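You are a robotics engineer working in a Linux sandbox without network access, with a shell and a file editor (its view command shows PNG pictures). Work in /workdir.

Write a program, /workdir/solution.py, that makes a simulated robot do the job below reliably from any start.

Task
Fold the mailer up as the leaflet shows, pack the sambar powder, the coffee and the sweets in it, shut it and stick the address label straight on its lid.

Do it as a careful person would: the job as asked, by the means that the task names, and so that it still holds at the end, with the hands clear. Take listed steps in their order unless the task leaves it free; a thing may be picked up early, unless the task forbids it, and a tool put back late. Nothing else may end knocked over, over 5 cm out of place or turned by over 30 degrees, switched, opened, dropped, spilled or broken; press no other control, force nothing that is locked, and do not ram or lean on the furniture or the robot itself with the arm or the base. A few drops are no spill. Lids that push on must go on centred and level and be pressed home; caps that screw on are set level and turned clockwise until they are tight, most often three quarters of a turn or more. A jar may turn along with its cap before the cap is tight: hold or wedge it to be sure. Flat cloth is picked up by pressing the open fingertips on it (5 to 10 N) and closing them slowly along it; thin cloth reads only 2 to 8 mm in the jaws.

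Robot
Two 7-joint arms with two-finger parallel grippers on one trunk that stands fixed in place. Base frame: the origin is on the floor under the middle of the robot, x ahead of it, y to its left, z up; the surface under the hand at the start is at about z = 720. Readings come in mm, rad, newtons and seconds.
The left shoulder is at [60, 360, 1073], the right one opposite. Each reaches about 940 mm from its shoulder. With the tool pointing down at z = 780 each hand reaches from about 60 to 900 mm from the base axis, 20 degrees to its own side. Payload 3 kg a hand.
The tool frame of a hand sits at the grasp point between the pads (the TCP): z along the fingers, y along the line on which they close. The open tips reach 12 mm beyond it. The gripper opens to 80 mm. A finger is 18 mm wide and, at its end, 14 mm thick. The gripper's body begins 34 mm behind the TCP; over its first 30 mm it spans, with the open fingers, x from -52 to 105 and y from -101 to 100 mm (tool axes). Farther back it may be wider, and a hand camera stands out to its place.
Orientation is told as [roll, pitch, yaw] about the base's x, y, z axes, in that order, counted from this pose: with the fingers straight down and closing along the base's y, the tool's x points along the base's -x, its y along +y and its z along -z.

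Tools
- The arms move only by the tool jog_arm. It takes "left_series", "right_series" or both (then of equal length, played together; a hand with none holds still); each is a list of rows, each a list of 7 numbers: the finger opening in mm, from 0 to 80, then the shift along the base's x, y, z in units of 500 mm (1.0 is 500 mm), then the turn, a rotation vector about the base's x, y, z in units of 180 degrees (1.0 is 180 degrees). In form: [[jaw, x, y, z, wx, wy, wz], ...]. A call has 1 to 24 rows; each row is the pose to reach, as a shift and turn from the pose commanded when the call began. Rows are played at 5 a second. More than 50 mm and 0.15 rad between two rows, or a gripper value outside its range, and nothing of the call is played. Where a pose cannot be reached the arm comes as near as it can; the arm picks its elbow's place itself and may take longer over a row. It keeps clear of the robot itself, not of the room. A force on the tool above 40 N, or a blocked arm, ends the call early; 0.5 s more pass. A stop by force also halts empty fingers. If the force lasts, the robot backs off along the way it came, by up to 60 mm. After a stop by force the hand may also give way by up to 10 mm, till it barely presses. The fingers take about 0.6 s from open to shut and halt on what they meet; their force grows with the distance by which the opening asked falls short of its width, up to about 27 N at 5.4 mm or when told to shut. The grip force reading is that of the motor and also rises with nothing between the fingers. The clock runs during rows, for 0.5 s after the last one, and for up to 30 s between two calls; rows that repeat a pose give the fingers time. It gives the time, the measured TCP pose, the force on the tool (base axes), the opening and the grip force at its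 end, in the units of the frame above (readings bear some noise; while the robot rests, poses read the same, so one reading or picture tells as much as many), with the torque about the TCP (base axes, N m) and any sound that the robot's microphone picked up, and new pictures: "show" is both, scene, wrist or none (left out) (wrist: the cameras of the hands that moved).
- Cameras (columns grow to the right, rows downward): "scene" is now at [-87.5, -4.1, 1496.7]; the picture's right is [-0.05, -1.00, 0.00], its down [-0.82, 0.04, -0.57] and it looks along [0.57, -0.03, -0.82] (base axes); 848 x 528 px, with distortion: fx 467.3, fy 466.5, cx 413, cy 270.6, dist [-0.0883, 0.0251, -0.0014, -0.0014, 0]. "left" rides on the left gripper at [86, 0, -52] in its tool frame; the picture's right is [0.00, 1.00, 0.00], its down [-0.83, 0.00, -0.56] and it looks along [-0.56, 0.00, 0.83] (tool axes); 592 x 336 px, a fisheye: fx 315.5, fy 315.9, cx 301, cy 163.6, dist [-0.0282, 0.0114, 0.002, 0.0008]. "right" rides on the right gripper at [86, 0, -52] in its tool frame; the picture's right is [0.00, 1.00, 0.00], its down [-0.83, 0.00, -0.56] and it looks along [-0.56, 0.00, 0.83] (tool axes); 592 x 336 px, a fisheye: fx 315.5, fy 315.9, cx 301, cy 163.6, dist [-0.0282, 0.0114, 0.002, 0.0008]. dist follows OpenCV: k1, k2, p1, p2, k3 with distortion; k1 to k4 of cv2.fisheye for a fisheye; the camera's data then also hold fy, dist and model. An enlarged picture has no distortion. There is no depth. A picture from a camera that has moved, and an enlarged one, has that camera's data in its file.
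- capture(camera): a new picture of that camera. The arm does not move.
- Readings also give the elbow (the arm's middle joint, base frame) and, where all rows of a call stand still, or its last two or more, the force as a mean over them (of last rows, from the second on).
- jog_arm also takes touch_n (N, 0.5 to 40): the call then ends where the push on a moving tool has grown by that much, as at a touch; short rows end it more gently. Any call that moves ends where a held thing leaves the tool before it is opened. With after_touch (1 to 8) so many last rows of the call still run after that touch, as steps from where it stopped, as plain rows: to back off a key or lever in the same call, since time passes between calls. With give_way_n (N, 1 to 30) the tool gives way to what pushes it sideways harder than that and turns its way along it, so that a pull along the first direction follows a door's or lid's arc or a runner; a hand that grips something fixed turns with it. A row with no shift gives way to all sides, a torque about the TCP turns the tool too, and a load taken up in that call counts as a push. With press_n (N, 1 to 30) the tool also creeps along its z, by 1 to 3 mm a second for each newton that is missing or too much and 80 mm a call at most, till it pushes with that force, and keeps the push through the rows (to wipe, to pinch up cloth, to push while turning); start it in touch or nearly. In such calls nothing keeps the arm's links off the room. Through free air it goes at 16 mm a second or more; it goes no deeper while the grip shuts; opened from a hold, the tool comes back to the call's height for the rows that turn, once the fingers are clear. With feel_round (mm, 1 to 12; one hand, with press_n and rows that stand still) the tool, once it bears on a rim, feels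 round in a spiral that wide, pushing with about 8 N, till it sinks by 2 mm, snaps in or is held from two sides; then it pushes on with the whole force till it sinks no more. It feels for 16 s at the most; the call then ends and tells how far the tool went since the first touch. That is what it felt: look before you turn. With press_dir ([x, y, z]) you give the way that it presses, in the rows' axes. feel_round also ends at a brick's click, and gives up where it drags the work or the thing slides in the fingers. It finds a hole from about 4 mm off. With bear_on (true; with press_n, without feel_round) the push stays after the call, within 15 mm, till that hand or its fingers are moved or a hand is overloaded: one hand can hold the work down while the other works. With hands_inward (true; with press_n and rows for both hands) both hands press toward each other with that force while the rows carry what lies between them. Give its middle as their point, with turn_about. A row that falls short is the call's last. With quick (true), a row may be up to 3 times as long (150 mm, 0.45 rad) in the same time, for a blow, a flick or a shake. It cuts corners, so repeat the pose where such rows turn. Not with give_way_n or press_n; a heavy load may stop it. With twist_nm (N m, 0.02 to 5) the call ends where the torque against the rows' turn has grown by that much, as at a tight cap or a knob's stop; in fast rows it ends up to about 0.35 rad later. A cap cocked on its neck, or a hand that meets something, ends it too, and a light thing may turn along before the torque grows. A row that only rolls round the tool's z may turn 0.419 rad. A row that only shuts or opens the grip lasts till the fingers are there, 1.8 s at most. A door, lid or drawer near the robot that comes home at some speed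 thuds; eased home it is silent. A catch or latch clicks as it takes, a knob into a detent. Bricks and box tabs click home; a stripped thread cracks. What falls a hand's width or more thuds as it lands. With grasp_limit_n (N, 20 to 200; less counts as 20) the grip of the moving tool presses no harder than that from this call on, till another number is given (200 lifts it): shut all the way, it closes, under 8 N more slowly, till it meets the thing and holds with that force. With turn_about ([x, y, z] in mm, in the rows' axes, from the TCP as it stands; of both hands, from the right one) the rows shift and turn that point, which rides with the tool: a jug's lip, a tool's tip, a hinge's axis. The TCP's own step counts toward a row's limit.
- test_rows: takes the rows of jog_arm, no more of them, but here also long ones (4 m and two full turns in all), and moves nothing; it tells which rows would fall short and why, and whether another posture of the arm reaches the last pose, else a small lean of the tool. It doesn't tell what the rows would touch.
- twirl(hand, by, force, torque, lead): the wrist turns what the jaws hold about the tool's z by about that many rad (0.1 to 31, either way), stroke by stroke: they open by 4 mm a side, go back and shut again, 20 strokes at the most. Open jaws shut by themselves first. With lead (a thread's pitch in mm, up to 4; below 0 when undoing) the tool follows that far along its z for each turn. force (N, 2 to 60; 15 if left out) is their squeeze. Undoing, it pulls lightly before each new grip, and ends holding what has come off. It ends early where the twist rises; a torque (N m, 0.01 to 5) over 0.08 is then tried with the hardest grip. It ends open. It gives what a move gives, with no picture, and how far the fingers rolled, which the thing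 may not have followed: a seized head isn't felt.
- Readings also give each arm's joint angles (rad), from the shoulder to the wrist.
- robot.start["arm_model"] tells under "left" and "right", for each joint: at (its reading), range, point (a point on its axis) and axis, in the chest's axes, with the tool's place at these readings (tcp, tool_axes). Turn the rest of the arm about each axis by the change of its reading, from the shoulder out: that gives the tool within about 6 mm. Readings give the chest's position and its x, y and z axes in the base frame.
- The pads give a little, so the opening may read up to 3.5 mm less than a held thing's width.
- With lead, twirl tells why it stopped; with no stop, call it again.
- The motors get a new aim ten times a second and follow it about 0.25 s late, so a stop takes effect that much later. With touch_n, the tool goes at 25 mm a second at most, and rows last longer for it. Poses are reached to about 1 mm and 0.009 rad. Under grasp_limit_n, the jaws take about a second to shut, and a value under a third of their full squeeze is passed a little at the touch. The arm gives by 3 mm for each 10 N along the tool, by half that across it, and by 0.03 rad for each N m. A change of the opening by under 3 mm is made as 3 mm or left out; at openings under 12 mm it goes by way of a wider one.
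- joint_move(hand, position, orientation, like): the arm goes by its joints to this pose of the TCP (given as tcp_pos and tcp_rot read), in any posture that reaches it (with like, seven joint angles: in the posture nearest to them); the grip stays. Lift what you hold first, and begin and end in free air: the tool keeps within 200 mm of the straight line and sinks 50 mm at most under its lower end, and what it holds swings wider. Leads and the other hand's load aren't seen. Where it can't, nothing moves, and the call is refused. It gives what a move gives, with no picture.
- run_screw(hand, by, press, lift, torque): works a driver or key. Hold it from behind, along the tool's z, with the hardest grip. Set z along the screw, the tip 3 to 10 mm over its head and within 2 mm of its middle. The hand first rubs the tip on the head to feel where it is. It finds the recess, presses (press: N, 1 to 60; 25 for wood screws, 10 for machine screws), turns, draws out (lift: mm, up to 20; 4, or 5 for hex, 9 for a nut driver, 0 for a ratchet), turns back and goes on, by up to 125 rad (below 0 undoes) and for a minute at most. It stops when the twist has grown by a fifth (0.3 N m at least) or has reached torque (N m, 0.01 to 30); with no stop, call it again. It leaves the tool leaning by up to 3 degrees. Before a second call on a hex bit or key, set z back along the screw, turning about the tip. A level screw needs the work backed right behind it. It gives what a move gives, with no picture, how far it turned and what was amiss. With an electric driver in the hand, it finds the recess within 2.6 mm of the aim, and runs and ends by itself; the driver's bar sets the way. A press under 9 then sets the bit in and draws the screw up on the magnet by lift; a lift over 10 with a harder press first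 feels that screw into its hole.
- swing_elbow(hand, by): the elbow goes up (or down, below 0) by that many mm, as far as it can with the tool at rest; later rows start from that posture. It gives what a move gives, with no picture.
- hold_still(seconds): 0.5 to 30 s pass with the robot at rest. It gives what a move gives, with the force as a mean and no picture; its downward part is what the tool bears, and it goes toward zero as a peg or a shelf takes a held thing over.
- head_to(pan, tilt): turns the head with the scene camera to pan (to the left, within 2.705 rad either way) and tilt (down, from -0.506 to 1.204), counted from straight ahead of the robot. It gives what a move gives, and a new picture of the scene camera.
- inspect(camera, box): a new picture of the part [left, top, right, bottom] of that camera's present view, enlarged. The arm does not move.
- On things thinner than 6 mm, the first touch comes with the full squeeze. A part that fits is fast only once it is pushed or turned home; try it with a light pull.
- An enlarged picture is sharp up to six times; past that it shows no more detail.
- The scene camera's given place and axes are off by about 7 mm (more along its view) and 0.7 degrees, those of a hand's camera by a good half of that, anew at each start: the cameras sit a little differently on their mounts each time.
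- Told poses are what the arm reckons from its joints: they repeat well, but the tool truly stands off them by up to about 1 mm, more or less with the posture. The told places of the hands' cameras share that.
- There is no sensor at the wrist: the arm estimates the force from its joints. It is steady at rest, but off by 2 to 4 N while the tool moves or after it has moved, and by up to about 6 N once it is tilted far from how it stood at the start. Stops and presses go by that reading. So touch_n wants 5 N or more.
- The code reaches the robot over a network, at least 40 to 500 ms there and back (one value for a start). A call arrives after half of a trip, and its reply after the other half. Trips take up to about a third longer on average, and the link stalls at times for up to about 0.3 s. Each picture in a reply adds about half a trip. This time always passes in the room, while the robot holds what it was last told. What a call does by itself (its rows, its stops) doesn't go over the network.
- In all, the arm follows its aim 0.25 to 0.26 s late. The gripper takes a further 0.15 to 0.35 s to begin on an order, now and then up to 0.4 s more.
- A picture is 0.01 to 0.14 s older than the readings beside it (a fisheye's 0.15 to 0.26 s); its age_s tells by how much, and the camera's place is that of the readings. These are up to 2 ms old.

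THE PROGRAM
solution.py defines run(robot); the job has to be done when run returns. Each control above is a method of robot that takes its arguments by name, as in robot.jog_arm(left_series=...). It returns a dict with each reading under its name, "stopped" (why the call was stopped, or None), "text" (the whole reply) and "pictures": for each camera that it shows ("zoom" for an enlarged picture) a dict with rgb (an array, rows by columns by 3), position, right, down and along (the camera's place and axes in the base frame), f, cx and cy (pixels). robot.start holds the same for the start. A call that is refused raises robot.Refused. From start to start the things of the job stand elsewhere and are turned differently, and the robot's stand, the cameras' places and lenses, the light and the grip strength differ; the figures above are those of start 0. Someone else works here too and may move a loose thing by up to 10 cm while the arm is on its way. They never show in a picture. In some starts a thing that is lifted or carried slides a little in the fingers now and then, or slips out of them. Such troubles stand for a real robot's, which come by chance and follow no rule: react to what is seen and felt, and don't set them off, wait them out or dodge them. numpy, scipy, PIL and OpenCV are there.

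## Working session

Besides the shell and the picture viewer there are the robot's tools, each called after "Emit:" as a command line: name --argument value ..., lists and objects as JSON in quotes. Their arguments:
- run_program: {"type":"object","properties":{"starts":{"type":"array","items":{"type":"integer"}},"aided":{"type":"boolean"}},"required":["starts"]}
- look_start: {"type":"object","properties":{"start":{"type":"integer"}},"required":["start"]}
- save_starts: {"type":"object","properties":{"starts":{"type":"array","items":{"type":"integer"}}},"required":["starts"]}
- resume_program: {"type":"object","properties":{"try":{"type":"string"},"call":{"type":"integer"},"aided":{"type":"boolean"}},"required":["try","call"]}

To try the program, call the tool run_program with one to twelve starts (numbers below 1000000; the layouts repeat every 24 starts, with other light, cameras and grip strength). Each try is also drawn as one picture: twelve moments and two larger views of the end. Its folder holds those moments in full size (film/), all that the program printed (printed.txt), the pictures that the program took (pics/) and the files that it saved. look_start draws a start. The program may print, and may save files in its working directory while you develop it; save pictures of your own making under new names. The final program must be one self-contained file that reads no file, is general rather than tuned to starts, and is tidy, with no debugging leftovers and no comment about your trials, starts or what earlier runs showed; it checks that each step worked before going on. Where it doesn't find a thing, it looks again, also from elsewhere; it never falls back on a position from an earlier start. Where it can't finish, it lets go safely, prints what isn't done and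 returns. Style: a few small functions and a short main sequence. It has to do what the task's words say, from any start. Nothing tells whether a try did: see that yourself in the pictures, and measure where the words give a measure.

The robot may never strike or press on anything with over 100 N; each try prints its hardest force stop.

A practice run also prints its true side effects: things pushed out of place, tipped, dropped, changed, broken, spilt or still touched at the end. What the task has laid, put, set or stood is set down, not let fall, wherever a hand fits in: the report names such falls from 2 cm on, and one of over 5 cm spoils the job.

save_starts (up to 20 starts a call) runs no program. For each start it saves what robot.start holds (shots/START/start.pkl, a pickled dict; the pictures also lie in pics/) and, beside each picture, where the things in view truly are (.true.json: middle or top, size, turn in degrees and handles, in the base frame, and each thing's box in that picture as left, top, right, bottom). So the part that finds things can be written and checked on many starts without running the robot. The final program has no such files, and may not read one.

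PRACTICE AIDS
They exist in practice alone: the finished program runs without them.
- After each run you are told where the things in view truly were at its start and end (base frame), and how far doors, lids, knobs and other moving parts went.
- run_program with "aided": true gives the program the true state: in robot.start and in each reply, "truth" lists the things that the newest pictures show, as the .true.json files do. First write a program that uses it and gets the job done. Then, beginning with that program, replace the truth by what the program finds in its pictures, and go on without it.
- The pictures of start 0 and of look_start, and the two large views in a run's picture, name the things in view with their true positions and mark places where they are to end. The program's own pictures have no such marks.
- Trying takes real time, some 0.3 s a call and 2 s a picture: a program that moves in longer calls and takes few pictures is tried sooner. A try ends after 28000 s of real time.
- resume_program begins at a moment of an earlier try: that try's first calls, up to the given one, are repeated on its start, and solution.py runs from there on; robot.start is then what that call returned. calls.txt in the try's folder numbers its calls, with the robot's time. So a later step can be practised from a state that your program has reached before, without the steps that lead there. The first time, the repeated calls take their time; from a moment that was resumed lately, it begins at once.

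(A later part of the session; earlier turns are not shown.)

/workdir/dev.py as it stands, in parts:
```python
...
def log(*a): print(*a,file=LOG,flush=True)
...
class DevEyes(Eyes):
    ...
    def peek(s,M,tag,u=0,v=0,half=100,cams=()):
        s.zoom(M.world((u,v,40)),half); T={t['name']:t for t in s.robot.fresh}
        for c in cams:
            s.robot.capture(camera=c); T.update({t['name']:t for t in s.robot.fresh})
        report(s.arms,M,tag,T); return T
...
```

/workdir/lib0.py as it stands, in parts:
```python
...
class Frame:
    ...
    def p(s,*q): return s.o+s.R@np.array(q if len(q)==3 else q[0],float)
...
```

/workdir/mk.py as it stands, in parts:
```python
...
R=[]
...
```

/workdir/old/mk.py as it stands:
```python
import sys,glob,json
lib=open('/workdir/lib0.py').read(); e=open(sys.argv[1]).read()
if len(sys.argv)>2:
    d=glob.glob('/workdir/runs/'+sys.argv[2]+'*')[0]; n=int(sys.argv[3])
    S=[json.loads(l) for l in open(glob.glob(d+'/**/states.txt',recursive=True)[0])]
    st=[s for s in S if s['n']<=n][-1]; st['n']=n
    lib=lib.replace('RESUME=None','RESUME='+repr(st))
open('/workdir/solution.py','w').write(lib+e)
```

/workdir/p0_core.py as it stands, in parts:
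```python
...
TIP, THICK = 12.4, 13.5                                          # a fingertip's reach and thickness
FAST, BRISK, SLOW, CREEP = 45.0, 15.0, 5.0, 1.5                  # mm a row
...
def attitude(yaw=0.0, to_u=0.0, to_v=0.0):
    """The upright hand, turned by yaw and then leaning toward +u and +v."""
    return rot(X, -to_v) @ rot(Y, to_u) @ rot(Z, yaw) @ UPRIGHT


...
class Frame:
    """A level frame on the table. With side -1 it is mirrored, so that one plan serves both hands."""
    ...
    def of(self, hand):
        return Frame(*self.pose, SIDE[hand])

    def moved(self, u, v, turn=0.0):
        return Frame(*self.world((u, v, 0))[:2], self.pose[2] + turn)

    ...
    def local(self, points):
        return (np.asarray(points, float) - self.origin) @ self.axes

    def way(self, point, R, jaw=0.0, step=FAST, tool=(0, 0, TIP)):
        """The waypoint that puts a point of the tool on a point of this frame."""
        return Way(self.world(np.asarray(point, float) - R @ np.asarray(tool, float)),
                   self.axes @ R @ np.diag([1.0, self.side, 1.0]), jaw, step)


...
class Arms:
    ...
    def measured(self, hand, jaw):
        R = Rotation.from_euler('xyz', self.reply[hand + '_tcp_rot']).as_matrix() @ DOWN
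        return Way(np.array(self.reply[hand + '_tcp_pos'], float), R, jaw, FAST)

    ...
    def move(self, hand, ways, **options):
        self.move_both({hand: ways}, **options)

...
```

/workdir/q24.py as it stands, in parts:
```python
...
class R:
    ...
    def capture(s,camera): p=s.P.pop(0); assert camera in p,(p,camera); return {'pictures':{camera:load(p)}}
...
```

```bash
cd /workdir && cat m5.py mk.py ls_ lg && sed -n 1,200p dev.py
```

```text
FIRST,LAST=0,99
def main(arms,eyes):
    if RESUME and RESUME['stage']>5: eyes.settle(*[n for n in PANELS if n not in carried_by('lid')+['base']])
    for k,stage in enumerate(STAGES):
        if (RESUME['stage'] if RESUME else FIRST)<=k<=LAST:
            log(f'## {k} {stage[0]} @{arms.robot.n}')
            if not attempt(arms,eyes,*stage): log('GAVE UP'); return
"""mk.py main.py [run call]... : several resume points may be given; the one that fits robot.start is used"""
import sys,glob,json,os
src=''.join(open(f).read() for f in sorted(glob.glob('/workdir/p[0-8]_*.py')))+open('/workdir/dev.py').read()+open(sys.argv[1]).read()
if os.environ.get('ST'): src=src.replace('FIRST,LAST=0,99','FIRST,LAST='+os.environ['ST'])
if os.environ.get('TRIES'): src=src.replace('for _ in range(5):\n        try:','for _ in range(%s):\n        try:'%os.environ['TRIES'])
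R=[]
for run,n in zip(sys.argv[2::2],sys.argv[3::2]):
    d=glob.glob('/workdir/runs/'+run.replace('/','_start')+('' if '/' in run else '*'))[0]; n=int(n)
    S=[json.loads(l) for l in open(d+'/states.txt')]
    st=[s for s in S if s['n']<=n][-1]; st['n']=n; st['run']=run
    st['stage']=max([0]+[int(l.split()[1]) for l in open(d+'/log.txt') if l.startswith('## ') and int(l.split('@')[1])<=n])
    import numpy as np,zlib,base64; st['room']=base64.b64encode(zlib.compress(np.load(d+'/room.npy').clip(-100,100).astype(np.int8).tobytes())).decode()
    R.append(st)
if R: src=src.replace('RESUME=None','RESUME='+repr(R))
open('/workdir/solution.py','w').write(src)
#!/bin/bash
# short log: only troubles, stops, errors
./lg $1 | sed -E 's# [LR]W=-[0-9]+/0| [LR]I=1./1##g' | grep -E '^==|STOP|>>|GAVE|ERR|TILT|\|\||Trace|Error|File|Q0\.[0-6]|/[0-9]' | grep -v 'click' | sed -E 's/out of reach, approached as far as the arm can|\(1 is at the shoulder\)//; s/row [0-9]+ \(row/(row/' | grep -vE '^\[.*Q0.[6-9][^ER]* (LW|LI|RW|RI)=-?[0-9]+/[0-9]+$' | cut -c1-${2:-170}
#!/bin/bash
n=${1:-$(ls /workdir/runs | tail -1 | cut -c1-3)}
for d in /workdir/runs/$n*; do echo "== $(basename $d)"; cat $d/log.txt; grep -A8 Traceback $d/printed.txt; done


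# ================================================================ development harness
import json, time, sys
_print=print
RESUME=None
PREC=0
LOG=open('log.txt','w')
def log(*a): print(*a,file=LOG,flush=True)
class Spy:
    def __init__(s,robot):
        s._r=robot; s.start=robot.start; s.Refused=robot.Refused; s.n=RESUME['n'] if RESUME else 0; s.truth={}; s.when={}; s.arms=None; s.fresh=[]; s.extra=lambda:None
        s.note(robot.start)
    def note(s,r):
        s.fresh=r.get('truth') or []
        for t in s.fresh: s.truth[t['name']]=t; s.when[t['name']]=s.n
    def save(s):
        if s.arms:
            st={h:[w.p.tolist(),w.R.tolist(),float(w.jaw)] for h,w in s.arms.at.items()}; st['n']=s.n
            st['q']={h:list(s.arms.reply[h+'_joint angles']) for h in SIDE}; st['elbow']={h:list(s.arms.reply[h+'_elbow']) for h in SIDE}
            st['extra']=s.extra()
            with open('states.txt','a') as f: print(json.dumps(st),file=f)
    def __getattr__(s,name):
        def call(**kw):
            s.save(); r=getattr(s._r,name)(**kw); s.n+=1; s.note(r)
            std=('stopped in','stops so far','t:','left_','right_','left joints','right joints','chest','head')
            extra=[l for l in r['text'].split('\n') if l.strip() and not l.startswith(std)]
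            if r.get('stopped'): log(f'  [{s.n}] STOP',str(r['stopped'])[:110])
            if extra and name not in('capture','inspect','head_to','test_rows'): log(f'  [{s.n}] ||',' / '.join(extra).replace('hand out of reach, approached as far as the arm can','SHORT')[:220])
            if s.fresh and r.get('pictures'):
                with open('truth.txt','a') as f: print(json.dumps({'n':s.n,'truth':s.fresh}),file=f)
            return r
        return call
def short(n): return ''.join(w[0] for w in n.split()[1:]).upper() if len(n.split())>2 and 'tuck' not in n else n.split()[1]
def report(arms,M,tag,things):
    o=f"[{arms.robot.n}] {tag} t={arms.reply['t']:.0f}"; fm=lambda a,n=0:' '.join(f'{x:.{n}f}' for x in a)
    for h in('left','right'):
        q=arms.reply[h+'_joint angles']
        if abs(M.local(arms.at[h].p)[0])<215: o+=f" |{h[0]} F({fm(M.axes.T@arms.force(h))}) g{arms.gap(h):.1f}"+(f" q5={q[4]:.1f} q6={q[5]:.1f}" if abs(q[4])>1.6 or q[5]<0.1 else '')
    o+=' | '+' '.join(sorted(f"{short(t['name'])}={t['now']:.{PREC}f}" for t in things.values() if 'now' in t and abs(t['now'])>1.6 and pname(t['name']) in EYES.loose))
    for h in SIDE:
        A=[things[n]['now'] for k in ('outer','top','inner') for n in things if 'now' in things[n] and pname(n)==h+' '+k]
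        if len(A)==3 and sum(A)>240 and h+' top' in EYES.loose:
            p=np.array([93,1.5])+sum(l*arc(a) for l,a in zip((69,7,71),np.cumsum(A))); o+=f' TAB({p[0]:.1f} {p[1]:.1f})'
    t=things.get('mailer')
    if t: o+=f" M({fm(t['centre'])} {t['yaw']:.0f}"+(f" tilt {t['tilt']})" if t['tilt'] else ')')
    log(o)
def pname(n):
    n=n.replace('mailer ','')
    return {'front wall':'front','back wall':'back','tuck flap':'tuck'}.get(n,n.replace('lid wing','wing').replace('wall top','top').replace('side wall','outer').replace(' wall',''))
def ab(n): return ''.join(w[0] for w in n.split()).upper() if ' ' in n else n[0]
class DevEyes(Eyes):
    quality=0; shown={}
    def tell(s,tag):
        a=s.arms; T=s.robot.truth; new={n for n,k in s.robot.when.items() if k>s.robot.n-5}
        o=f"[{s.robot.n}] {tag} t={a.reply['t']:.0f} Q{s.quality:.2f} M({' '.join(f'{x:.0f}' for x in s.M.pose)})"
        if 'mailer' in new:
            t=T['mailer']; d=s.M.local(t['centre']); e=(t['yaw']-s.M.pose[2]+180)%360-180
            if max(abs(d[0]),abs(d[1]),1.3*abs(e))>1.6: o+=f" ERR({d[0]:.1f} {d[1]:.1f} {e:.1f})"
            if t['tilt']>1: o+=f" TILT{t['tilt']}"
        tf={pname(n):T[n]['now'] for n in new if 'now' in T[n]}
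        for n,v in s.folds.items():
            bad=n in tf and abs(tf[n]-v)>(8 if n in s.loose else 12)
            if bad or abs(v-s.shown.get(n,0))>(2.5 if n in('front','back') else 9): o+=f" {ab(n)}={v:.0f}"+(f"/{tf[n]:.0f}" if bad else ''); s.shown[n]=v
        for h in SIDE:
            q=a.reply[h+'_joint angles']
            if abs(q[4])>2.2 or q[1]<-0.4: o+=f" {h[0]}q2={q[1]:.1f},q5={q[4]:.1f}"
        log(o)
    def look(s,*a,**k):
        tag=('?' if sys._getframe(1).f_code.co_name=='confirm' else '')+','.join(map(ab,a))
        try: return Eyes.look(s,*a,**k)
        finally: s.quality=clearness(s.V,s.M,s.folds).mean(); s.tell(tag)
    def views(s):
        s.V=Eyes.views(s); return list(s.V)
    def peek(s,M,tag,u=0,v=0,half=100,cams=()):
        s.zoom(M.world((u,v,40)),half); T={t['name']:t for t in s.robot.fresh}
        for c in cams:
            s.robot.capture(camera=c); T.update({t['name']:t for t in s.robot.fresh})
        report(s.arms,M,tag,T); return T
    def state(s):
        if s.room is not None: np.save('room.npy',s.room)
        return {'M':s.M.pose.tolist(),'folds':{k:float(v) for k,v in s.folds.items()},'loose':sorted(s.loose),'cams':{k:(c.error.tolist(),None if c.wood is None else c.wood.tolist()) for k,c in s.cameras.items()}}
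_find_patch=find_patch
def find_patch(view,patch,F,z,reach,swing=90):
    G,sc=_find_patch(view,patch,F,z,reach,swing)
    name=([n for n,p in CARTONS.items() if p is patch]+['address label'])[0]
    t={x['name']:x for x in SPY.fresh}.get(name); o=f'   [{SPY.n}] {name[:6]} z{z} {sc:.2f}'
    if t: d=G.local(t['centre']); o+=f" err({d[0]:.1f} {d[1]:.1f} {(t['yaw']-G.pose[2]+45)%90-45:.1f}) top{t['foot_top_z'][1]-720:.0f}"
    log(o); return G,sc
_hang=hang_label
def hang_label(*a):
    x=_hang(*a); log(f'   [{SPY.n}] slip',x.round(1)); return x
def run(robot):
    global SPY,RESUME
    if RESUME: RESUME=min(RESUME,key=lambda r:sum(np.abs(np.subtract(r['q'][h],robot.start[h+'_joint angles'])).sum() for h in SIDE))
    SPY=spy=Spy(robot); arms=spy.arms=Arms(spy)
    if RESUME:
        for h in SIDE: arms.at[h]=Way(np.array(RESUME[h][0]),np.array(RESUME[h][1]),RESUME[h][2],FAST)
    eyes=globals()['EYES']=DevEyes(spy); eyes.arms=arms
    if RESUME:
        x=RESUME['extra']; eyes.M=Frame(*x['M']); eyes.folds=x['folds']; eyes.loose=set(x['loose']); eyes.shown=dict(x['folds'])
        for k,(e,w) in x['cams'].items(): eyes.cameras[k].error=np.array(e); eyes.cameras[k].wood=np.float32(w)
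        import zlib,base64; eyes.room=np.frombuffer(zlib.decompress(base64.b64decode(RESUME['room'])),np.int8).reshape(161,301).astype(np.float32)
    spy.extra=eyes.state
    globals()['print']=lambda *a,**k: _print(*a,**k) if k else log(f'  [{spy.n}] >>',*a)
    try: main(arms,eyes)
    except Trouble as e: log('TROUBLE',str(e)[:100])
    spy.save()
def trace(arms,eyes,M,every=3,u=0,v=0,half=80,cams=()):
    """makes every move stop and peek each few rows"""
    play=arms.play
    def slow(rows,options):
        for i in range(0,len(rows),every):
            k,why=play(rows[i:i+every],options)
            h=list(rows[0])[-1]; w=arms.at[h]
            eyes.peek(M,f"{h[0]}{M.local(w.p+TIP*w.R[:,2]).round().astype(int)}",u,v,half,cams)
            if why: return i+k,why
        return len(rows),''
    arms.play=slow
def untrace(arms): del arms.play
```

```bash
cd /workdir && awk '$2>330 && $2<560 {printf "%s:%s:%s ", $1,$2,substr($4,1,4)}' runs/094_start99/calls.txt; echo; ls runs/094_start99/pics | head -5;  ls runs/094_start99/pics | wc -l
```

```text
168:330.8:hold 169:331.1:capt 170:332.5:hold 171:332.8:capt 172:333.2:insp 173:336.8:jog_ 174:341.0:jog_ 175:342.8:jog_ 176:346.2:jog_ 177:350.0:hold 178:354.1:jog_ 179:355.4:hold 180:355.7:capt 181:357.2:hold 182:357.4:capt 183:357.9:insp 184:364.8:jog_ 185:366.3:jog_ 186:370.1:hold 187:375.1:jog_ 188:376.5:hold 189:376.8:capt 190:378.2:hold 191:378.5:capt 192:379.0:insp 193:385.4:jog_ 194:391.1:jog_ 195:394.9:jog_ 196:397.0:jog_ 197:400.9:jog_ 198:404.1:jog_ 199:405.5:hold 200:405.8:capt 201:407.2:hold 202:407.5:capt 203:408.0:insp 204:411.0:jog_ 205:415.3:jog_ 206:416.3:jog_ 207:419.1:join 208:420.1:jog_ 209:421.3:join 210:422.7:hold 211:423.0:capt 212:424.5:hold 213:424.8:capt 214:425.3:insp 215:433.4:jog_ 216:434.4:jog_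 217:435.7:hold 218:436.1:capt 219:437.5:hold 220:437.8:capt 221:438.3:insp 222:440.5:jog_ 223:443.8:jog_ 224:445.0:jog_ 225:446.4:hold 226:446.7:capt 227:448.1:hold 228:448.4:capt 229:448.9:insp 230:450.7:jog_ 231:451.8:join 232:457.5:jog_ 233:463.1:jog_ 234:464.1:jog_ 235:469.0:hold 236:472.2:jog_ 237:473.6:hold 238:473.9:capt 239:475.4:hold 240:475.8:capt 241:476.2:insp 242:482.3:jog_ 243:487.1:hold 244:491.1:jog_ 245:492.4:hold 246:492.7:capt 247:494.1:hold 248:494.5:capt 249:494.9:insp 250:498.4:jog_ 251:502.6:jog_ 252:504.4:jog_ 253:507.8:jog_ 254:511.6:hold 255:516.1:jog_ 256:517.4:hold 257:517.8:capt 258:519.2:hold 259:519.6:capt 260:520.0:insp 261:525.9:jog_ 262:531.5:jog_ 263:535.4:jog_ 264:537.5:jog_ 265:541.3:jog_ 266:544.5:jog_ 267:545.8:hold 268:546.1:capt 269:547.6:hold 270:547.9:capt 271:548.3:insp 272:550.4:jog_ 273:554.5:jog_ 274:555.7:jog_ 275:557.0:hold 276:557.3:capt 277:558.8:hold 278:559.1:capt 279:559.6:insp 
000_left.json
000_left.png
000_right.json
000_right.png
000_scene.json
314
```

```bash
cd /workdir && cat > m9.py <<'E'
PREC=1
def main(arms,eyes):
    hand='right'
    eyes.robot.capture(camera='scene'); eyes.robot.capture(camera='right'); eyes.robot.capture(camera='left')
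    w=arms.measured(hand,25); t=eyes.robot.truth.get('mailer')
    yaw=np.degrees(np.arctan2(-w.R[1,1],-w.R[0,1]))
    M=Frame(*t['centre'][:2],t['yaw']) if t else Frame(*w.p[:2],yaw).moved(-84.5,12)
    log('M',M.pose,yaw,M.local(w.p+TIP*w.R[:,2]).round(1)); F=M.of(hand); eyes.M=M
    eyes.loose={'right top','right inner','right outer','back','front','right back ear','right front ear'}
    def at(u, z, lean, jaw, step=10): return F.way((u, -12, z), attitude(0, lean), jaw, step, (0, jaw / 2, TIP))
    def rock(jaw, *leans): return [at(89.5 - jaw / 2 - lean / 6, 31, lean, jaw, SLOW) for lean in leans]
    arms.at[hand]=at(72,28,0,25)
    def pk(tag):
        w=arms.measured(hand,0); eyes.peek(M,tag+str(M.local(w.p+TIP*w.R[:,2]).round(1)),90,0,80,('right','left'))
    pk('start'); lean,jaw=-6,22
    arms.move(hand, rock(jaw, lean, lean) + rock(0, lean, lean, lean, lean, lean / 2, 3, 3, 0, -3, -6, -9, -9)); pk('rocked')
    arms.move(hand, rock(13, -9, -9, -4, 0)); pk('open')
    arms.move(hand, [at(83, 17, 0, 13, CREEP)] * 3); pk('press')
    arms.move(hand, rock(13, 0)); pk('up')
    arms.move(hand, rock(40, 0, 0) + [at(69.5, 110, 0, 40, 25)]); pk('away')
E
python3 mk.py m9.py
```

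```text
(no output)
```

Emit:
resume_program --try "094_start99" --call 262 --aided true

```text
start 99: the program ran to its end; ended at 556 s after 28 calls; force stops 0; side effects: parcel front is still touched; picture: runs/095_start99/film.png
truly, at the start (base frame, mm): mailer middle [375.0, 193.0, 721.0], turned -90.0 degrees; sambar powder middle [432.0, 492.0, 738.0], turned -36.0 degrees; mailer inside top [379.0, 193.0, 723.0], turned -90.0 degrees; coffee middle [478.0, 563.0, 738.0], turned -32.0 degrees; sweets middle [524.0, 635.0, 738.0], turned -28.0 degrees; address label middle [338.0, -176.0, 795.0], turned -120.0 degrees; mailer left inner wall middle [373.0, 396.0, 721.0], turned to 0.0 degrees (shut 90.0, open 0.0); mailer left wall top middle [373.0, 359.0, 721.0], turned to 0.0 degrees (shut 90.0, open 0.0); mailer left outer wall middle [374.0, 321.0, 721.0], turned to -0.0 degrees (shut 90.0, open 0.0); mailer right back ear middle [463.0, 80.0, 721.0], turned to 0.0 degrees (shut 90.0, open 0.0); mailer right lid wing middle [551.0, 87.0, 721.0], turned to 0.0 degrees (shut 90.0, open 0.0); mailer left back ear middle [461.0, 308.0, 721.0], turned to 0.0 degrees (shut 90.0, open 0.0); mailer right wall top middle [376.0, 27.0, 721.0], turned to 0.0 degrees (shut 90.0, open 0.0); mailer right outer wall middle [376.0, 65.0, 721.0], turned to -0.0 degrees (shut 90.0, open 0.0); parcel goods board middle [478.0, 563.0, 724.0], turned -32.0 degrees; mailer right inner wall middle [376.0, -10.0, 721.0], turned to 0.0 degrees (shut 90.0, open 0.0)
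truly, at the end (base frame, mm): mailer middle [480.0, 251.0, 722.0], turned -96.0 degrees; sambar powder middle [433.0, 492.0, 738.0], turned -36.0 degrees; mailer inside top [484.0, 251.0, 723.0], turned -96.0 degrees; coffee middle [479.0, 564.0, 738.0], turned -32.0 degrees; sweets middle [524.0, 636.0, 738.0], turned -28.0 degrees; address label middle [338.0, -176.0, 795.0], turned -120.0 degrees; mailer right wall top middle [471.0, 162.0, 791.0], turned to 88.0 degrees (shut 90.0, open 0.0); mailer left inner wall middle [489.0, 337.0, 757.0], turned to 90.2 degrees (shut 90.0, open 0.0); mailer left outer wall middle [490.0, 344.0, 756.0], turned to 89.6 degrees (shut 90.0, open 0.0); mailer left wall top middle [490.0, 341.0, 791.0], turned to 89.2 degrees (shut 90.0, open 0.0); mailer front wall middle [426.0, 257.0, 756.0], turned to 90.0 degrees (shut 90.0, open 0.0); mailer right lid wing middle [524.0, 139.0, 843.0], turned to 0.0 degrees (shut 90.0, open 0.0); mailer right inner wall middle [471.0, 165.0, 757.0], turned to 91.4 degrees (shut 90.0, open 0.0); mailer right outer wall middle [470.0, 158.0, 756.0], turned to 89.6 degrees (shut 90.0, open 0.0); mailer right front ear middle [441.0, 165.0, 755.0], turned to 89.5 degrees (shut 90.0, open 0.0); mailer lid middle [535.0, 246.0, 843.0], turned to 0.2 degrees (shut 90.0, open 0.0)
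truly, parts that move: mailer left inner wall turns from 90 (shut) to 0 (open) degrees: 0 at the start, -0.1 to 107 on the way, 90.2 at the end; mailer left wall top turns from 90 (shut) to 0 (open) degrees: 0 at the start, -0.3 to 90.3 on the way, 89.2 at the end; mailer left outer wall turns from 90 (shut) to 0 (open) degrees: -0 at the start, -0 to 90.4 on the way, 89.6 at the end; mailer right back ear turns from 90 (shut) to 0 (open) degrees: 0 at the start, -17.8 to 157.2 on the way, 90.5 at the end; mailer right lid wing turns from 90 (shut) to 0 (open) degrees: 0 at the start, 0 to 0 on the way, 0 at the end; mailer left back ear turns from 90 (shut) to 0 (open) degrees: 0 at the start, -17.8 to 145.5 on the way, 89.5 at the end; mailer right wall top turns from 90 (shut) to 0 (open) degrees: 0 at the start, 0 to 98.4 on the way, 88 at the end; mailer right outer wall turns from 90 (shut) to 0 (open) degrees: -0 at the start, -0.9 to 90.4 on the way, 89.6 at the end
```

```bash
cd /workdir && ./lg | cut -c1-260; ./mkfinal
```

```text
== 095_start99
M [480. 251. -96.] -96.0165152172488 [ 84.3 -12.1  28.8]
[8] start[ 84.3 -12.1  28.8] t=532 |l F(-0 -1 6) g2.9 |r F(-1 0 2) g25.1 | BW=88.8 FW=90.1 RFE=89.5 RIW=62.4 ROW=89.4 RWT=98.3 TAB(62.6 2.8) M(480 251 721 -96)
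[12] rocked[ 90.9 -10.5  32.7] t=540 |l F(-1 -1 6) g2.9 |r F(5 -0 4) g10.6 | FW=89.9 RFE=89.9 RIW=105.8 ROW=90.3 RWT=74.4 TAB(86.5 1.3) M(480 252 722 -96)
[16] open[ 89.8 -11.7  30.6] t=544 |l F(-1 -1 6) g2.9 |r F(1 0 -1) g13.5 | FW=89.9 RFE=89.5 RIW=102.2 ROW=89.7 RWT=77.1 TAB(85.3 1.1) M(480 251 722 -96)
  [17] || heard: click, click
[20] press[ 88.1 -11.2  25. ] t=548 |l F(-0 -1 5) g2.9 |r F(5 -1 15) g13.5 | BW=89.2 FW=89.9 RFE=90.0 RIW=91.4 ROW=90.4 RWT=88.9 TAB(86.4 -0.4) M(480 251 721 -96)
[24] up[ 89.3 -11.3  30.6] t=551 |l F(-0 -1 6) g2.9 |r F(2 0 -1) g13.5 | BW=89.2 FW=89.9 RFE=89.5 RIW=91.4 ROW=89.6 RWT=88.0 TAB(85.2 -0.2) M(480 251 722 -96)
[28] away[ 89.5 -11.9 110.1] t=555 |l F(-2 -1 6) g2.9 |r F(2 -1 -1) g40.5 | FW=90.0 RFE=89.5 RIW=91.4 ROW=89.6 RWT=88.0 TAB(85.2 -0.2) M(480 251 722 -96)
1235 /workdir/solution.py
```

```bash
cd /workdir && cat > solution.py <<'E'
def run(robot):
    print(robot.start['text'][-300:])
E
```

```text
(no output)
```

Emit:
resume_program --try "094_start99" --call 266

```text
start 99: the program ran to its end; ended at 545 s after 0 calls; force stops 0; side effects: parcel front is still touched; picture: runs/096_start99/film.png
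truly, at the start (base frame, mm): mailer middle [375.0, 193.0, 721.0], turned -90.0 degrees; sambar powder middle [432.0, 492.0, 738.0], turned -36.0 degrees; mailer inside top [379.0, 193.0, 723.0], turned -90.0 degrees; coffee middle [478.0, 563.0, 738.0], turned -32.0 degrees; sweets middle [524.0, 635.0, 738.0], turned -28.0 degrees; address label middle [338.0, -176.0, 795.0], turned -120.0 degrees; mailer left inner wall middle [373.0, 396.0, 721.0], turned to 0.0 degrees (shut 90.0, open 0.0); mailer left wall top middle [373.0, 359.0, 721.0], turned to 0.0 degrees (shut 90.0, open 0.0); mailer left outer wall middle [374.0, 321.0, 721.0], turned to -0.0 degrees (shut 90.0, open 0.0); mailer right back ear middle [463.0, 80.0, 721.0], turned to 0.0 degrees (shut 90.0, open 0.0); mailer right lid wing middle [551.0, 87.0, 721.0], turned to 0.0 degrees (shut 90.0, open 0.0); mailer left back ear middle [461.0, 308.0, 721.0], turned to 0.0 degrees (shut 90.0, open 0.0); mailer right wall top middle [376.0, 27.0, 721.0], turned to 0.0 degrees (shut 90.0, open 0.0); mailer right outer wall middle [376.0, 65.0, 721.0], turned to -0.0 degrees (shut 90.0, open 0.0); parcel goods board middle [478.0, 563.0, 724.0], turned -32.0 degrees; mailer right inner wall middle [376.0, -10.0, 721.0], turned to 0.0 degrees (shut 90.0, open 0.0)
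truly, at the end (base frame, mm): mailer middle [480.0, 251.0, 722.0], turned -96.0 degrees; sambar powder middle [433.0, 492.0, 738.0], turned -36.0 degrees; mailer inside top [484.0, 251.0, 723.0], turned -96.0 degrees; coffee middle [479.0, 564.0, 738.0], turned -32.0 degrees; sweets middle [524.0, 636.0, 738.0], turned -28.0 degrees; address label middle [338.0, -176.0, 795.0], turned -120.0 degrees; mailer left inner wall middle [489.0, 337.0, 757.0], turned to 90.2 degrees (shut 90.0, open 0.0); mailer left outer wall middle [490.0, 344.0, 756.0], turned to 89.6 degrees (shut 90.0, open 0.0); mailer left wall top middle [489.0, 341.0, 791.0], turned to 89.2 degrees (shut 90.0, open 0.0); mailer front wall middle [426.0, 257.0, 756.0], turned to 90.1 degrees (shut 90.0, open 0.0); mailer left back ear middle [519.0, 338.0, 755.0], turned to 89.5 degrees (shut 90.0, open 0.0); mailer back wall middle [534.0, 246.0, 756.0], turned to 89.3 degrees (shut 90.0, open 0.0); mailer left lid wing middle [546.0, 353.0, 843.0], turned to 1.1 degrees (shut 90.0, open 0.0); mailer lid middle [535.0, 246.0, 843.0], turned to 0.1 degrees (shut 90.0, open 0.0); mailer right front ear middle [440.0, 165.0, 755.0], turned to 89.5 degrees (shut 90.0, open 0.0); mailer right inner wall middle [471.0, 165.0, 757.0], turned to 91.2 degrees (shut 90.0, open 0.0)
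truly, parts that move: mailer left inner wall turns from 90 (shut) to 0 (open) degrees: 0 at the start, 0 to 90.2 on the way, 90.2 at the end; mailer left wall top turns from 90 (shut) to 0 (open) degrees: 0 at the start, 0 to 89.2 on the way, 89.2 at the end; mailer left outer wall turns from 90 (shut) to 0 (open) degrees: -0 at the start, -0 to 89.6 on the way, 89.6 at the end; mailer right back ear turns from 90 (shut) to 0 (open) degrees: 0 at the start, 0 to 91.2 on the way, 89.5 at the end; mailer right lid wing turns from 90 (shut) to 0 (open) degrees: 0 at the start, 0 to 0 on the way, 0 at the end; mailer left back ear turns from 90 (shut) to 0 (open) degrees: 0 at the start, 0 to 89.5 on the way, 89.5 at the end; mailer right wall top turns from 90 (shut) to 0 (open) degrees: 0 at the start, 0 to 98.4 on the way, 88.2 at the end; mailer right outer wall turns from 90 (shut) to 0 (open) degrees: -0 at the start, -0 to 90.3 on the way, 89.6 at the end
 [-0.754, 1.408, 1.482, 2.285, -1.302, 1.007, 1.588]
right_elbow: [345.0, -514.0, 1117.0]
right joints allow a turn about the tool's z of: [0.524, -5.236]
chest position: [-0.1, -0.0, 1073.1]
chest axes: [[1.0, 0.0, 0.0001], [0.0, 1.0, 0.0001], [-0.0001, -0.0001, 1.0]]
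head pan, tilt: [0.358, 0.969]
```

```bash
cd /workdir && ./mkfinal
```

```text
1235 /workdir/solution.py
```

Emit:
run_program --starts '[96,97,98,100,101,102,103,104,105,106,107,108]'

```text
start 96: the program ran to its end; ended at 956 s after 519 calls; force stops 0; side effects: none; picture: runs/097_start96/film.png
truly, at the start (base frame, mm): mailer middle [494.0, -84.0, 721.0], turned -129.0 degrees; sambar powder middle [461.0, 183.0, 738.0], turned 35.0 degrees; mailer inside top [497.0, -86.0, 723.0], turned -129.0 degrees; coffee middle [407.0, 249.0, 738.0], turned 39.0 degrees; sweets middle [354.0, 315.0, 738.0], turned 43.0 degrees; address label middle [454.0, -413.0, 795.0], turned -104.0 degrees; mailer right back ear middle [489.0, -227.0, 721.0], turned to 0.0 degrees (shut 90.0, open 0.0); mailer right outer wall middle [413.0, -183.0, 721.0], turned to -0.0 degrees (shut 90.0, open 0.0); mailer right lid wing middle [562.0, -278.0, 721.0], turned to 0.0 degrees (shut 90.0, open 0.0); mailer back wall middle [562.0, -140.0, 721.0], turned to -0.0 degrees (shut 90.0, open 0.0); mailer right wall top middle [389.0, -212.0, 721.0], turned to 0.0 degrees (shut 90.0, open 0.0); mailer lid middle [630.0, -194.0, 721.0], turned to -0.0 degrees (shut 90.0, open 0.0); mailer right inner wall middle [365.0, -241.0, 721.0], turned to 0.0 degrees (shut 90.0, open 0.0); parcel goods board middle [407.0, 249.0, 724.0], turned 39.0 degrees; label feeder middle [494.0, -423.0, 757.0], turned -104.0 degrees; mailer right front ear middle [354.0, -117.0, 721.0], turned to -0.0 degrees (shut 90.0, open 0.0)
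truly, at the end (base frame, mm): mailer middle [522.0, -108.0, 721.0], turned -87.0 degrees; address label middle [522.0, -127.0, 790.0], turned -87.0 degrees; label feeder middle [494.0, -423.0, 757.0], turned -104.0 degrees; mailer left wall top middle [518.0, -18.0, 791.0], turned to 88.1 degrees (shut 90.0, open 0.0); mailer left outer wall middle [518.0, -15.0, 756.0], turned to 89.6 degrees (shut 90.0, open 0.0); mailer left front ear middle [488.0, -20.0, 755.0], turned to 89.5 degrees (shut 90.0, open 0.0); mailer left inner wall middle [518.0, -22.0, 757.0], turned to 91.3 degrees (shut 90.0, open 0.0); mailer left lid wing middle [520.0, -28.0, 763.0], turned to 94.8 degrees (shut 90.0, open 0.0); mailer right wall top middle [527.0, -198.0, 791.0], turned to 89.2 degrees (shut 90.0, open 0.0); mailer right outer wall middle [527.0, -202.0, 756.0], turned to 89.6 degrees (shut 90.0, open 0.0); mailer right front ear middle [496.0, -200.0, 755.0], turned to 89.5 degrees (shut 90.0, open 0.0); mailer right inner wall middle [526.0, -194.0, 757.0], turned to 90.2 degrees (shut 90.0, open 0.0); mailer right lid wing middle [528.0, -189.0, 763.0], turned to 92.1 degrees (shut 90.0, open 0.0); parcel goods board middle [404.0, 257.0, 724.0], turned 39.0 degrees; mailer lid middle [523.0, -108.0, 788.0], turned to 91.5 degrees (shut 90.0, open 0.0); mailer front wall middle [468.0, -111.0, 756.0], turned to 89.4 degrees (shut 90.0, open 0.0)
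truly, parts that move: mailer right back ear turns from 90 (shut) to 0 (open) degrees: 0 at the start, -21.3 to 157.3 on the way, 89.5 at the end; mailer right outer wall turns from 90 (shut) to 0 (open) degrees: -0 at the start, -0 to 90.4 on the way, 89.6 at the end; mailer right lid wing turns from 90 (shut) to 0 (open) degrees: 0 at the start, 0 to 158.2 on the way, 92.1 at the end; mailer back wall turns from 90 (shut) to 0 (open) degrees: -0 at the start, -0.1 to 145.5 on the way, 91 at the end; mailer right wall top turns from 90 (shut) to 0 (open) degrees: 0 at the start, 0 to 99 on the way, 89.2 at the end; mailer lid turns from 90 (shut) to 0 (open) degrees: -0 at the start, -1.7 to 91.5 on the way, 91.5 at the end; mailer right inner wall turns from 90 (shut) to 0 (open) degrees: 0 at the start, 0 to 100.3 on the way, 90.2 at the end; mailer right front ear turns from 90 (shut) to 0 (open) degrees: -0 at the start, -0 to 150.7 on the way, 89.5 at the end
The mailer is folded, packed, shut and labelled.

start 97: the program ran to its end; ended at 1080 s after 535 calls; force stops 0; side effects: none; picture: runs/097_start97/film.png
truly, at the start (base frame, mm): mailer middle [436.0, -112.0, 721.0], turned -79.0 degrees; sambar powder middle [531.0, 346.0, 738.0], turned -160.0 degrees; mailer inside top [440.0, -112.0, 723.0], turned -79.0 degrees; coffee middle [566.0, 268.0, 738.0], turned -156.0 degrees; sweets middle [601.0, 191.0, 738.0], turned -152.0 degrees; address label middle [531.0, -443.0, 795.0], turned -75.0 degrees; parcel goods board middle [566.0, 268.0, 724.0], turned -156.0 degrees; mailer left inner wall middle [396.0, 87.0, 721.0], turned to 0.0 degrees (shut 90.0, open 0.0); mailer left back ear middle [499.0, 16.0, 721.0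], turned to 0.0 degrees (shut 90.0, open 0.0); mailer left wall top middle [403.0, 50.0, 721.0], turned to 0.0 degrees (shut 90.0, open 0.0); mailer left lid wing middle [586.0, 28.0, 721.0], turned to 0.0 degrees (shut 90.0, open 0.0); mailer left outer wall middle [411.0, 13.0, 721.0], turned to -0.0 degrees (shut 90.0, open 0.0); mailer right back ear middle [544.0, -207.0, 721.0], turned to 0.0 degrees (shut 90.0, open 0.0); label feeder middle [571.0, -433.0, 757.0], turned -75.0 degrees; mailer right wall top middle [469.0, -275.0, 721.0], turned to 0.0 degrees (shut 90.0, open 0.0); mailer right inner wall middle [477.0, -311.0, 721.0], turned to 0.0 degrees (shut 90.0, open 0.0)
truly, at the end (base frame, mm): mailer middle [520.0, -97.0, 721.0], turned -89.0 degrees; address label middle [519.0, -115.0, 790.0], turned -90.0 degrees; mailer left wall top middle [519.0, -7.0, 791.0], turned to 88.5 degrees (shut 90.0, open 0.0); label feeder middle [571.0, -433.0, 757.0], turned -75.0 degrees; mailer left outer wall middle [519.0, -4.0, 756.0], turned to 89.6 degrees (shut 90.0, open 0.0); mailer left front ear middle [488.0, -7.0, 755.0], turned to 89.5 degrees (shut 90.0, open 0.0); mailer left lid wing middle [521.0, -17.0, 763.0], turned to 93.6 degrees (shut 90.0, open 0.0); mailer left inner wall middle [519.0, -11.0, 757.0], turned to 90.9 degrees (shut 90.0, open 0.0); mailer right wall top middle [521.0, -187.0, 791.0], turned to 88.0 degrees (shut 90.0, open 0.0); mailer right outer wall middle [521.0, -191.0, 756.0], turned to 89.6 degrees (shut 90.0, open 0.0); mailer right front ear middle [490.0, -188.0, 755.0], turned to 89.5 degrees (shut 90.0, open 0.0); mailer right inner wall middle [521.0, -184.0, 757.0], turned to 91.4 degrees (shut 90.0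, open 0.0); mailer right lid wing middle [522.0, -177.0, 763.0], turned to 94.8 degrees (shut 90.0, open 0.0); parcel goods board middle [566.0, 268.0, 724.0], turned -156.0 degrees; mailer lid middle [520.0, -97.0, 788.0], turned to 91.5 degrees (shut 90.0, open 0.0); mailer front wall middle [465.0, -98.0, 756.0], turned to 89.4 degrees (shut 90.0, open 0.0)
truly, parts that move: mailer left inner wall turns from 90 (shut) to 0 (open) degrees: 0 at the start, 0 to 105.3 on the way, 90.9 at the end; mailer left back ear turns from 90 (shut) to 0 (open) degrees: 0 at the start, -20.4 to 144.7 on the way, 89.5 at the end; mailer left wall top turns from 90 (shut) to 0 (open) degrees: 0 at the start, -0.3 to 97.2 on the way, 88.5 at the end; mailer left lid wing turns from 90 (shut) to 0 (open) degrees: 0 at the start, 0 to 160.7 on the way, 93.6 at the end; mailer left outer wall turns from 90 (shut) to 0 (open) degrees: -0 at the start, -0 to 90.4 on the way, 89.6 at the end; mailer right back ear turns from 90 (shut) to 0 (open) degrees: 0 at the start, -20.4 to 156.9 on the way, 89.5 at the end; mailer right wall top turns from 90 (shut) to 0 (open) degrees: 0 at the start, 0 to 98.3 on the way, 88 at the end; mailer right inner wall turns from 90 (shut) to 0 (open) degrees: 0 at the start, 0 to 104.7 on the way, 91.4 at the end
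The mailer is folded, packed, shut and labelled.

start 98: the program ran to its end; ended at 1077 s after 575 calls; force stops 0; side effects: none; picture: runs/097_start98/film.png
truly, at the start (base frame, mm): mailer middle [481.0, 63.0, 721.0], turned -83.0 degrees; sambar powder middle [364.0, 361.0, 738.0], turned 4.0 degrees; mailer inside top [485.0, 63.0, 723.0], turned -83.0 degrees; coffee middle [353.0, 446.0, 738.0], turned 8.0 degrees; sweets middle [342.0, 530.0, 738.0], turned 12.0 degrees; address label middle [490.0, -301.0, 795.0], turned -78.0 degrees; mailer right back ear middle [581.0, -40.0, 721.0], turned to 0.0 degrees (shut 90.0, open 0.0); mailer right outer wall middle [496.0, -64.0, 721.0], turned to -0.0 degrees (shut 90.0, open 0.0); mailer right wall top middle [500.0, -102.0, 721.0], turned to 0.0 degrees (shut 90.0, open 0.0); mailer right inner wall middle [504.0, -139.0, 721.0], turned to 0.0 degrees (shut 90.0, open 0.0); parcel goods board middle [353.0, 446.0, 724.0], turned 8.0 degrees; mailer left inner wall middle [458.0, 264.0, 721.0], turned to 0.0 degrees (shut 90.0, open 0.0); mailer right lid wing middle [667.0, -24.0, 721.0], turned to 0.0 degrees (shut 90.0, open 0.0); mailer back wall middle [569.0, 73.0, 721.0], turned to -0.0 degrees (shut 90.0, open 0.0); mailer right front ear middle [408.0, -60.0, 721.0], turned to -0.0 degrees (shut 90.0, open 0.0); mailer left wall top middle [462.0, 228.0, 721.0], turned to 0.0 degrees (shut 90.0, open 0.0)
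truly, at the end (base frame, mm): mailer middle [512.0, 0.0, 721.0], turned -93.0 degrees; address label middle [511.0, -17.0, 790.0], turned -93.0 degrees; label feeder middle [530.0, -292.0, 757.0], turned -78.0 degrees; mailer left wall top middle [516.0, 90.0, 791.0], turned to 89.3 degrees (shut 90.0, open 0.0); mailer left outer wall middle [516.0, 94.0, 756.0], turned to 89.6 degrees (shut 90.0, open 0.0); mailer left front ear middle [486.0, 92.0, 755.0], turned to 89.5 degrees (shut 90.0, open 0.0); mailer left inner wall middle [516.0, 86.0, 757.0], turned to 90.1 degrees (shut 90.0, open 0.0); mailer left lid wing middle [517.0, 80.0, 763.0], turned to 94.7 degrees (shut 90.0, open 0.0); mailer right wall top middle [508.0, -90.0, 791.0], turned to 88.2 degrees (shut 90.0, open 0.0); mailer right outer wall middle [508.0, -93.0, 756.0], turned to 89.6 degrees (shut 90.0, open 0.0); mailer right front ear middle [477.0, -89.0, 755.0], turned to 89.5 degrees (shut 90.0, open 0.0); mailer right inner wall middle [508.0, -86.0, 757.0], turned to 91.2 degrees (shut 90.0, open 0.0); mailer right lid wing middle [510.0, -80.0, 763.0], turned to 94.8 degrees (shut 90.0, open 0.0); mailer lid middle [512.0, 0.0, 788.0], turned to 91.5 degrees (shut 90.0, open 0.0); mailer front wall middle [458.0, 3.0, 756.0], turned to 89.4 degrees (shut 90.0, open 0.0); mailer tuck flap middle [461.0, 2.0, 755.0], turned to 88.1 degrees (shut 90.0, open 0.0)
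truly, parts that move: mailer right back ear turns from 90 (shut) to 0 (open) degrees: 0 at the start, -19.7 to 157.8 on the way, 89.5 at the end; mailer right outer wall turns from 90 (shut) to 0 (open) degrees: -0 at the start, -0.3 to 90.4 on the way, 89.6 at the end; mailer right wall top turns from 90 (shut) to 0 (open) degrees: 0 at the start, 0 to 99.1 on the way, 88.2 at the end; mailer right inner wall turns from 90 (shut) to 0 (open) degrees: 0 at the start, -0.1 to 105.9 on the way, 91.2 at the end; mailer left inner wall turns from 90 (shut) to 0 (open) degrees: 0 at the start, 0 to 100 on the way, 90.1 at the end; mailer right lid wing turns from 90 (shut) to 0 (open) degrees: 0 at the start, 0 to 160.6 on the way, 94.8 at the end; mailer back wall turns from 90 (shut) to 0 (open) degrees: -0 at the start, -0.1 to 144.9 on the way, 91 at the end; mailer right front ear turns from 90 (shut) to 0 (open) degrees: -0 at the start, -0 to 149.6 on the way, 89.5 at the end
Could not fold the back wall: the back panel stands at 0 degrees, not 60
The mailer is folded, packed, shut and labelled.

start 100: the program ran to its end; ended at 1036 s after 528 calls; force stops 0; side effects: none; picture: runs/097_start100/film.png
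truly, at the start (base frame, mm): mailer middle [425.0, -131.0, 721.0], turned -53.0 degrees; sambar powder middle [581.0, 218.0, 738.0], turned 33.0 degrees; mailer inside top [428.0, -129.0, 723.0], turned -53.0 degrees; coffee middle [529.0, 286.0, 738.0], turned 37.0 degrees; sweets middle [478.0, 353.0, 738.0], turned 41.0 degrees; address label middle [429.0, -438.0, 795.0], turned -84.0 degrees; mailer right back ear middle [563.0, -171.0, 721.0], turned to 0.0 degrees (shut 90.0, open 0.0); mailer right outer wall middle [501.0, -234.0, 721.0], turned to -0.0 degrees (shut 90.0, open 0.0); mailer right wall top middle [524.0, -265.0, 721.0], turned to 0.0 degrees (shut 90.0, open 0.0); mailer right inner wall middle [546.0, -294.0, 721.0], turned to 0.0 degrees (shut 90.0, open 0.0); mailer right lid wing middle [630.0, -113.0, 721.0], turned to 0.0 degrees (shut 90.0, open 0.0); mailer right front ear middle [423.0, -275.0, 721.0], turned to -0.0 degrees (shut 90.0, open 0.0); mailer back wall middle [496.0, -79.0, 721.0], turned to -0.0 degrees (shut 90.0, open 0.0); mailer lid middle [566.0, -27.0, 721.0], turned to -0.0 degrees (shut 90.0, open 0.0); label feeder middle [470.0, -434.0, 757.0], turned -84.0 degrees; mailer front wall middle [354.0, -184.0, 721.0], turned to 0.0 degrees (shut 90.0, open 0.0)
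truly, at the end (base frame, mm): mailer middle [521.0, -77.0, 721.0], turned -90.0 degrees; address label middle [519.0, -96.0, 790.0], turned -89.0 degrees; mailer left wall top middle [520.0, 13.0, 791.0], turned to 88.0 degrees (shut 90.0, open 0.0); label feeder middle [470.0, -434.0, 757.0], turned -84.0 degrees; mailer left outer wall middle [520.0, 16.0, 756.0], turned to 89.6 degrees (shut 90.0, open 0.0); mailer left front ear middle [490.0, 12.0, 755.0], turned to 89.5 degrees (shut 90.0, open 0.0); mailer left lid wing middle [522.0, 3.0, 763.0], turned to 93.1 degrees (shut 90.0, open 0.0); mailer left inner wall middle [520.0, 9.0, 757.0], turned to 91.4 degrees (shut 90.0, open 0.0); mailer right wall top middle [521.0, -168.0, 791.0], turned to 88.3 degrees (shut 90.0, open 0.0); mailer right outer wall middle [521.0, -171.0, 756.0], turned to 89.6 degrees (shut 90.0, open 0.0); mailer right front ear middle [491.0, -168.0, 755.0], turned to 89.5 degrees (shut 90.0, open 0.0); mailer right inner wall middle [521.0, -164.0, 757.0], turned to 91.1 degrees (shut 90.0, open 0.0); mailer right lid wing middle [523.0, -158.0, 763.0], turned to 93.9 degrees (shut 90.0, open 0.0); parcel goods board middle [529.0, 286.0, 724.0], turned 37.0 degrees; mailer lid middle [521.0, -77.0, 788.0], turned to 91.5 degrees (shut 90.0, open 0.0); mailer front wall middle [466.0, -78.0, 756.0], turned to 89.4 degrees (shut 90.0, open 0.0)
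truly, parts that move: mailer right back ear turns from 90 (shut) to 0 (open) degrees: 0 at the start, -21 to 157.2 on the way, 89.5 at the end; mailer right outer wall turns from 90 (shut) to 0 (open) degrees: -0 at the start, -0.3 to 90.4 on the way, 89.6 at the end; mailer right wall top turns from 90 (shut) to 0 (open) degrees: 0 at the start, 0 to 98.9 on the way, 88.3 at the end; mailer right inner wall turns from 90 (shut) to 0 (open) degrees: 0 at the start, 0 to 104.4 on the way, 91.1 at the end; mailer right lid wing turns from 90 (shut) to 0 (open) degrees: 0 at the start, 0 to 160.9 on the way, 93.9 at the end; mailer right front ear turns from 90 (shut) to 0 (open) degrees: -0 at the start, -0 to 149.4 on the way, 89.5 at the end; mailer back wall turns from 90 (shut) to 0 (open) degrees: -0 at the start, -0 to 145.4 on the way, 91 at the end; mailer lid turns from 90 (shut) to 0 (open) degrees: -0 at the start, -2 to 91.5 on the way, 91.5 at the end
The mailer is folded, packed, shut and labelled.

start 101: the program ran to its end; ended at 1082 s after 526 calls; force stops 0; side effects: none; picture: runs/097_start101/film.png
truly, at the start (base frame, mm): mailer middle [489.0, -22.0, 721.0], turned -83.0 degrees; sambar powder middle [494.0, 397.0, 738.0], turned -134.0 degrees; mailer inside top [493.0, -22.0, 723.0], turned -83.0 degrees; coffee middle [558.0, 342.0, 738.0], turned -130.0 degrees; sweets middle [623.0, 287.0, 738.0], turned -126.0 degrees; address label middle [505.0, -467.0, 795.0], turned -46.0 degrees; parcel goods board middle [558.0, 342.0, 724.0], turned -130.0 degrees; mailer right lid wing middle [677.0, -107.0, 721.0], turned to 0.0 degrees (shut 90.0, open 0.0); mailer right back ear middle [590.0, -124.0,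 721.0], turned to 0.0 degrees (shut 90.0, open 0.0); mailer lid middle [663.0, 0.0, 721.0], turned to -0.0 degrees (shut 90.0, open 0.0); mailer back wall middle [577.0, -11.0, 721.0], turned to -0.0 degrees (shut 90.0, open 0.0); mailer right outer wall middle [506.0, -149.0, 721.0], turned to -0.0 degrees (shut 90.0, open 0.0); mailer right wall top middle [510.0, -187.0, 721.0], turned to 0.0 degrees (shut 90.0, open 0.0); mailer left inner wall middle [464.0, 179.0, 721.0], turned to 0.0 degrees (shut 90.0, open 0.0); mailer right inner wall middle [515.0, -224.0, 721.0], turned to 0.0 degrees (shut 90.0, open 0.0); mailer tuck flap middle [746.0, 10.0, 721.0], turned to -0.0 degrees (shut 90.0, open 0.0)
truly, at the end (base frame, mm): mailer middle [513.0, -2.0, 721.0], turned -92.0 degrees; address label middle [510.0, -20.0, 790.0], turned -91.0 degrees; mailer left wall top middle [516.0, 88.0, 791.0], turned to 89.0 degrees (shut 90.0, open 0.0); mailer left outer wall middle [516.0, 92.0, 756.0], turned to 89.6 degrees (shut 90.0, open 0.0); mailer left front ear middle [486.0, 89.0, 755.0], turned to 89.5 degrees (shut 90.0, open 0.0); mailer left lid wing middle [518.0, 79.0, 763.0], turned to 93.2 degrees (shut 90.0, open 0.0); mailer left inner wall middle [516.0, 84.0, 757.0], turned to 90.4 degrees (shut 90.0, open 0.0); mailer right wall top middle [509.0, -92.0, 791.0], turned to 88.7 degrees (shut 90.0, open 0.0); mailer right outer wall middle [509.0, -95.0, 756.0], turned to 89.6 degrees (shut 90.0, open 0.0); mailer right front ear middle [479.0, -91.0, 755.0], turned to 89.5 degrees (shut 90.0, open 0.0); mailer right inner wall middle [509.0, -88.0, 757.0], turned to 90.7 degrees (shut 90.0, open 0.0); mailer right lid wing middle [511.0, -83.0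, 763.0], turned to 93.1 degrees (shut 90.0, open 0.0); parcel goods board middle [558.0, 342.0, 724.0], turned -130.0 degrees; label feeder middle [534.0, -439.0, 757.0], turned -46.0 degrees; mailer lid middle [513.0, -2.0, 788.0], turned to 91.5 degrees (shut 90.0, open 0.0); mailer front wall middle [458.0, 0.0, 756.0], turned to 89.4 degrees (shut 90.0, open 0.0)
truly, parts that move: mailer right lid wing turns from 90 (shut) to 0 (open) degrees: 0 at the start, 0 to 158.7 on the way, 93.1 at the end; mailer right back ear turns from 90 (shut) to 0 (open) degrees: 0 at the start, -17.9 to 157.9 on the way, 89.5 at the end; mailer lid turns from 90 (shut) to 0 (open) degrees: -0 at the start, -1.9 to 91.5 on the way, 91.5 at the end; mailer back wall turns from 90 (shut) to 0 (open) degrees: -0 at the start, -0.1 to 144.2 on the way, 90.9 at the end; mailer right outer wall turns from 90 (shut) to 0 (open) degrees: -0 at the start, -0 to 90.4 on the way, 89.6 at the end; mailer right wall top turns from 90 (shut) to 0 (open) degrees: 0 at the start, -0.1 to 98.8 on the way, 88.7 at the end; mailer left inner wall turns from 90 (shut) to 0 (open) degrees: 0 at the start, 0 to 105.5 on the way, 90.4 at the end; mailer right inner wall turns from 90 (shut) to 0 (open) degrees: 0 at the start, -0.1 to 105.4 on the way, 90.7 at the end
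The mailer is folded, packed, shut and labelled.

start 102: the program ran to its end; ended at 929 s after 519 calls; force stops 0; side effects: none; picture: runs/097_start102/film.png
truly, at the start (base frame, mm): mailer middle [501.0, 95.0, 721.0], turned -117.0 degrees; sambar powder middle [498.0, 450.0, 738.0], turned -65.0 degrees; mailer inside top [504.0, 93.0, 723.0], turned -117.0 degrees; coffee middle [573.0, 491.0, 738.0], turned -61.0 degrees; sweets middle [647.0, 532.0, 738.0], turned -57.0 degrees; address label middle [356.0, -292.0, 795.0], turned -71.0 degrees; parcel goods board middle [573.0, 491.0, 724.0], turned -61.0 degrees; mailer right outer wall middle [443.0, -19.0, 721.0], turned to -0.0 degrees (shut 90.0, open 0.0); mailer right back ear middle [527.0, -46.0, 721.0], turned to 0.0 degrees (shut 90.0, open 0.0); mailer right wall top middle [426.0, -53.0, 721.0], turned to 0.0 degrees (shut 90.0, open 0.0); mailer right inner wall middle [409.0, -86.0, 721.0], turned to 0.0 degrees (shut 90.0, open 0.0); mailer left front ear middle [474.0, 236.0, 721.0], turned to -0.0 degrees (shut 90.0, open 0.0); mailer back wall middle [580.0, 55.0, 721.0], turned to -0.0 degrees (shut 90.0, open 0.0); mailer right front ear middle [372.0, 33.0, 721.0], turned to -0.0 degrees (shut 90.0, open 0.0); mailer left inner wall middle [592.0, 277.0, 721.0], turned to 0.0 degrees (shut 90.0, open 0.0); mailer right lid wing middle [609.0, -80.0, 721.0], turned to 0.0 degrees (shut 90.0, open 0.0)
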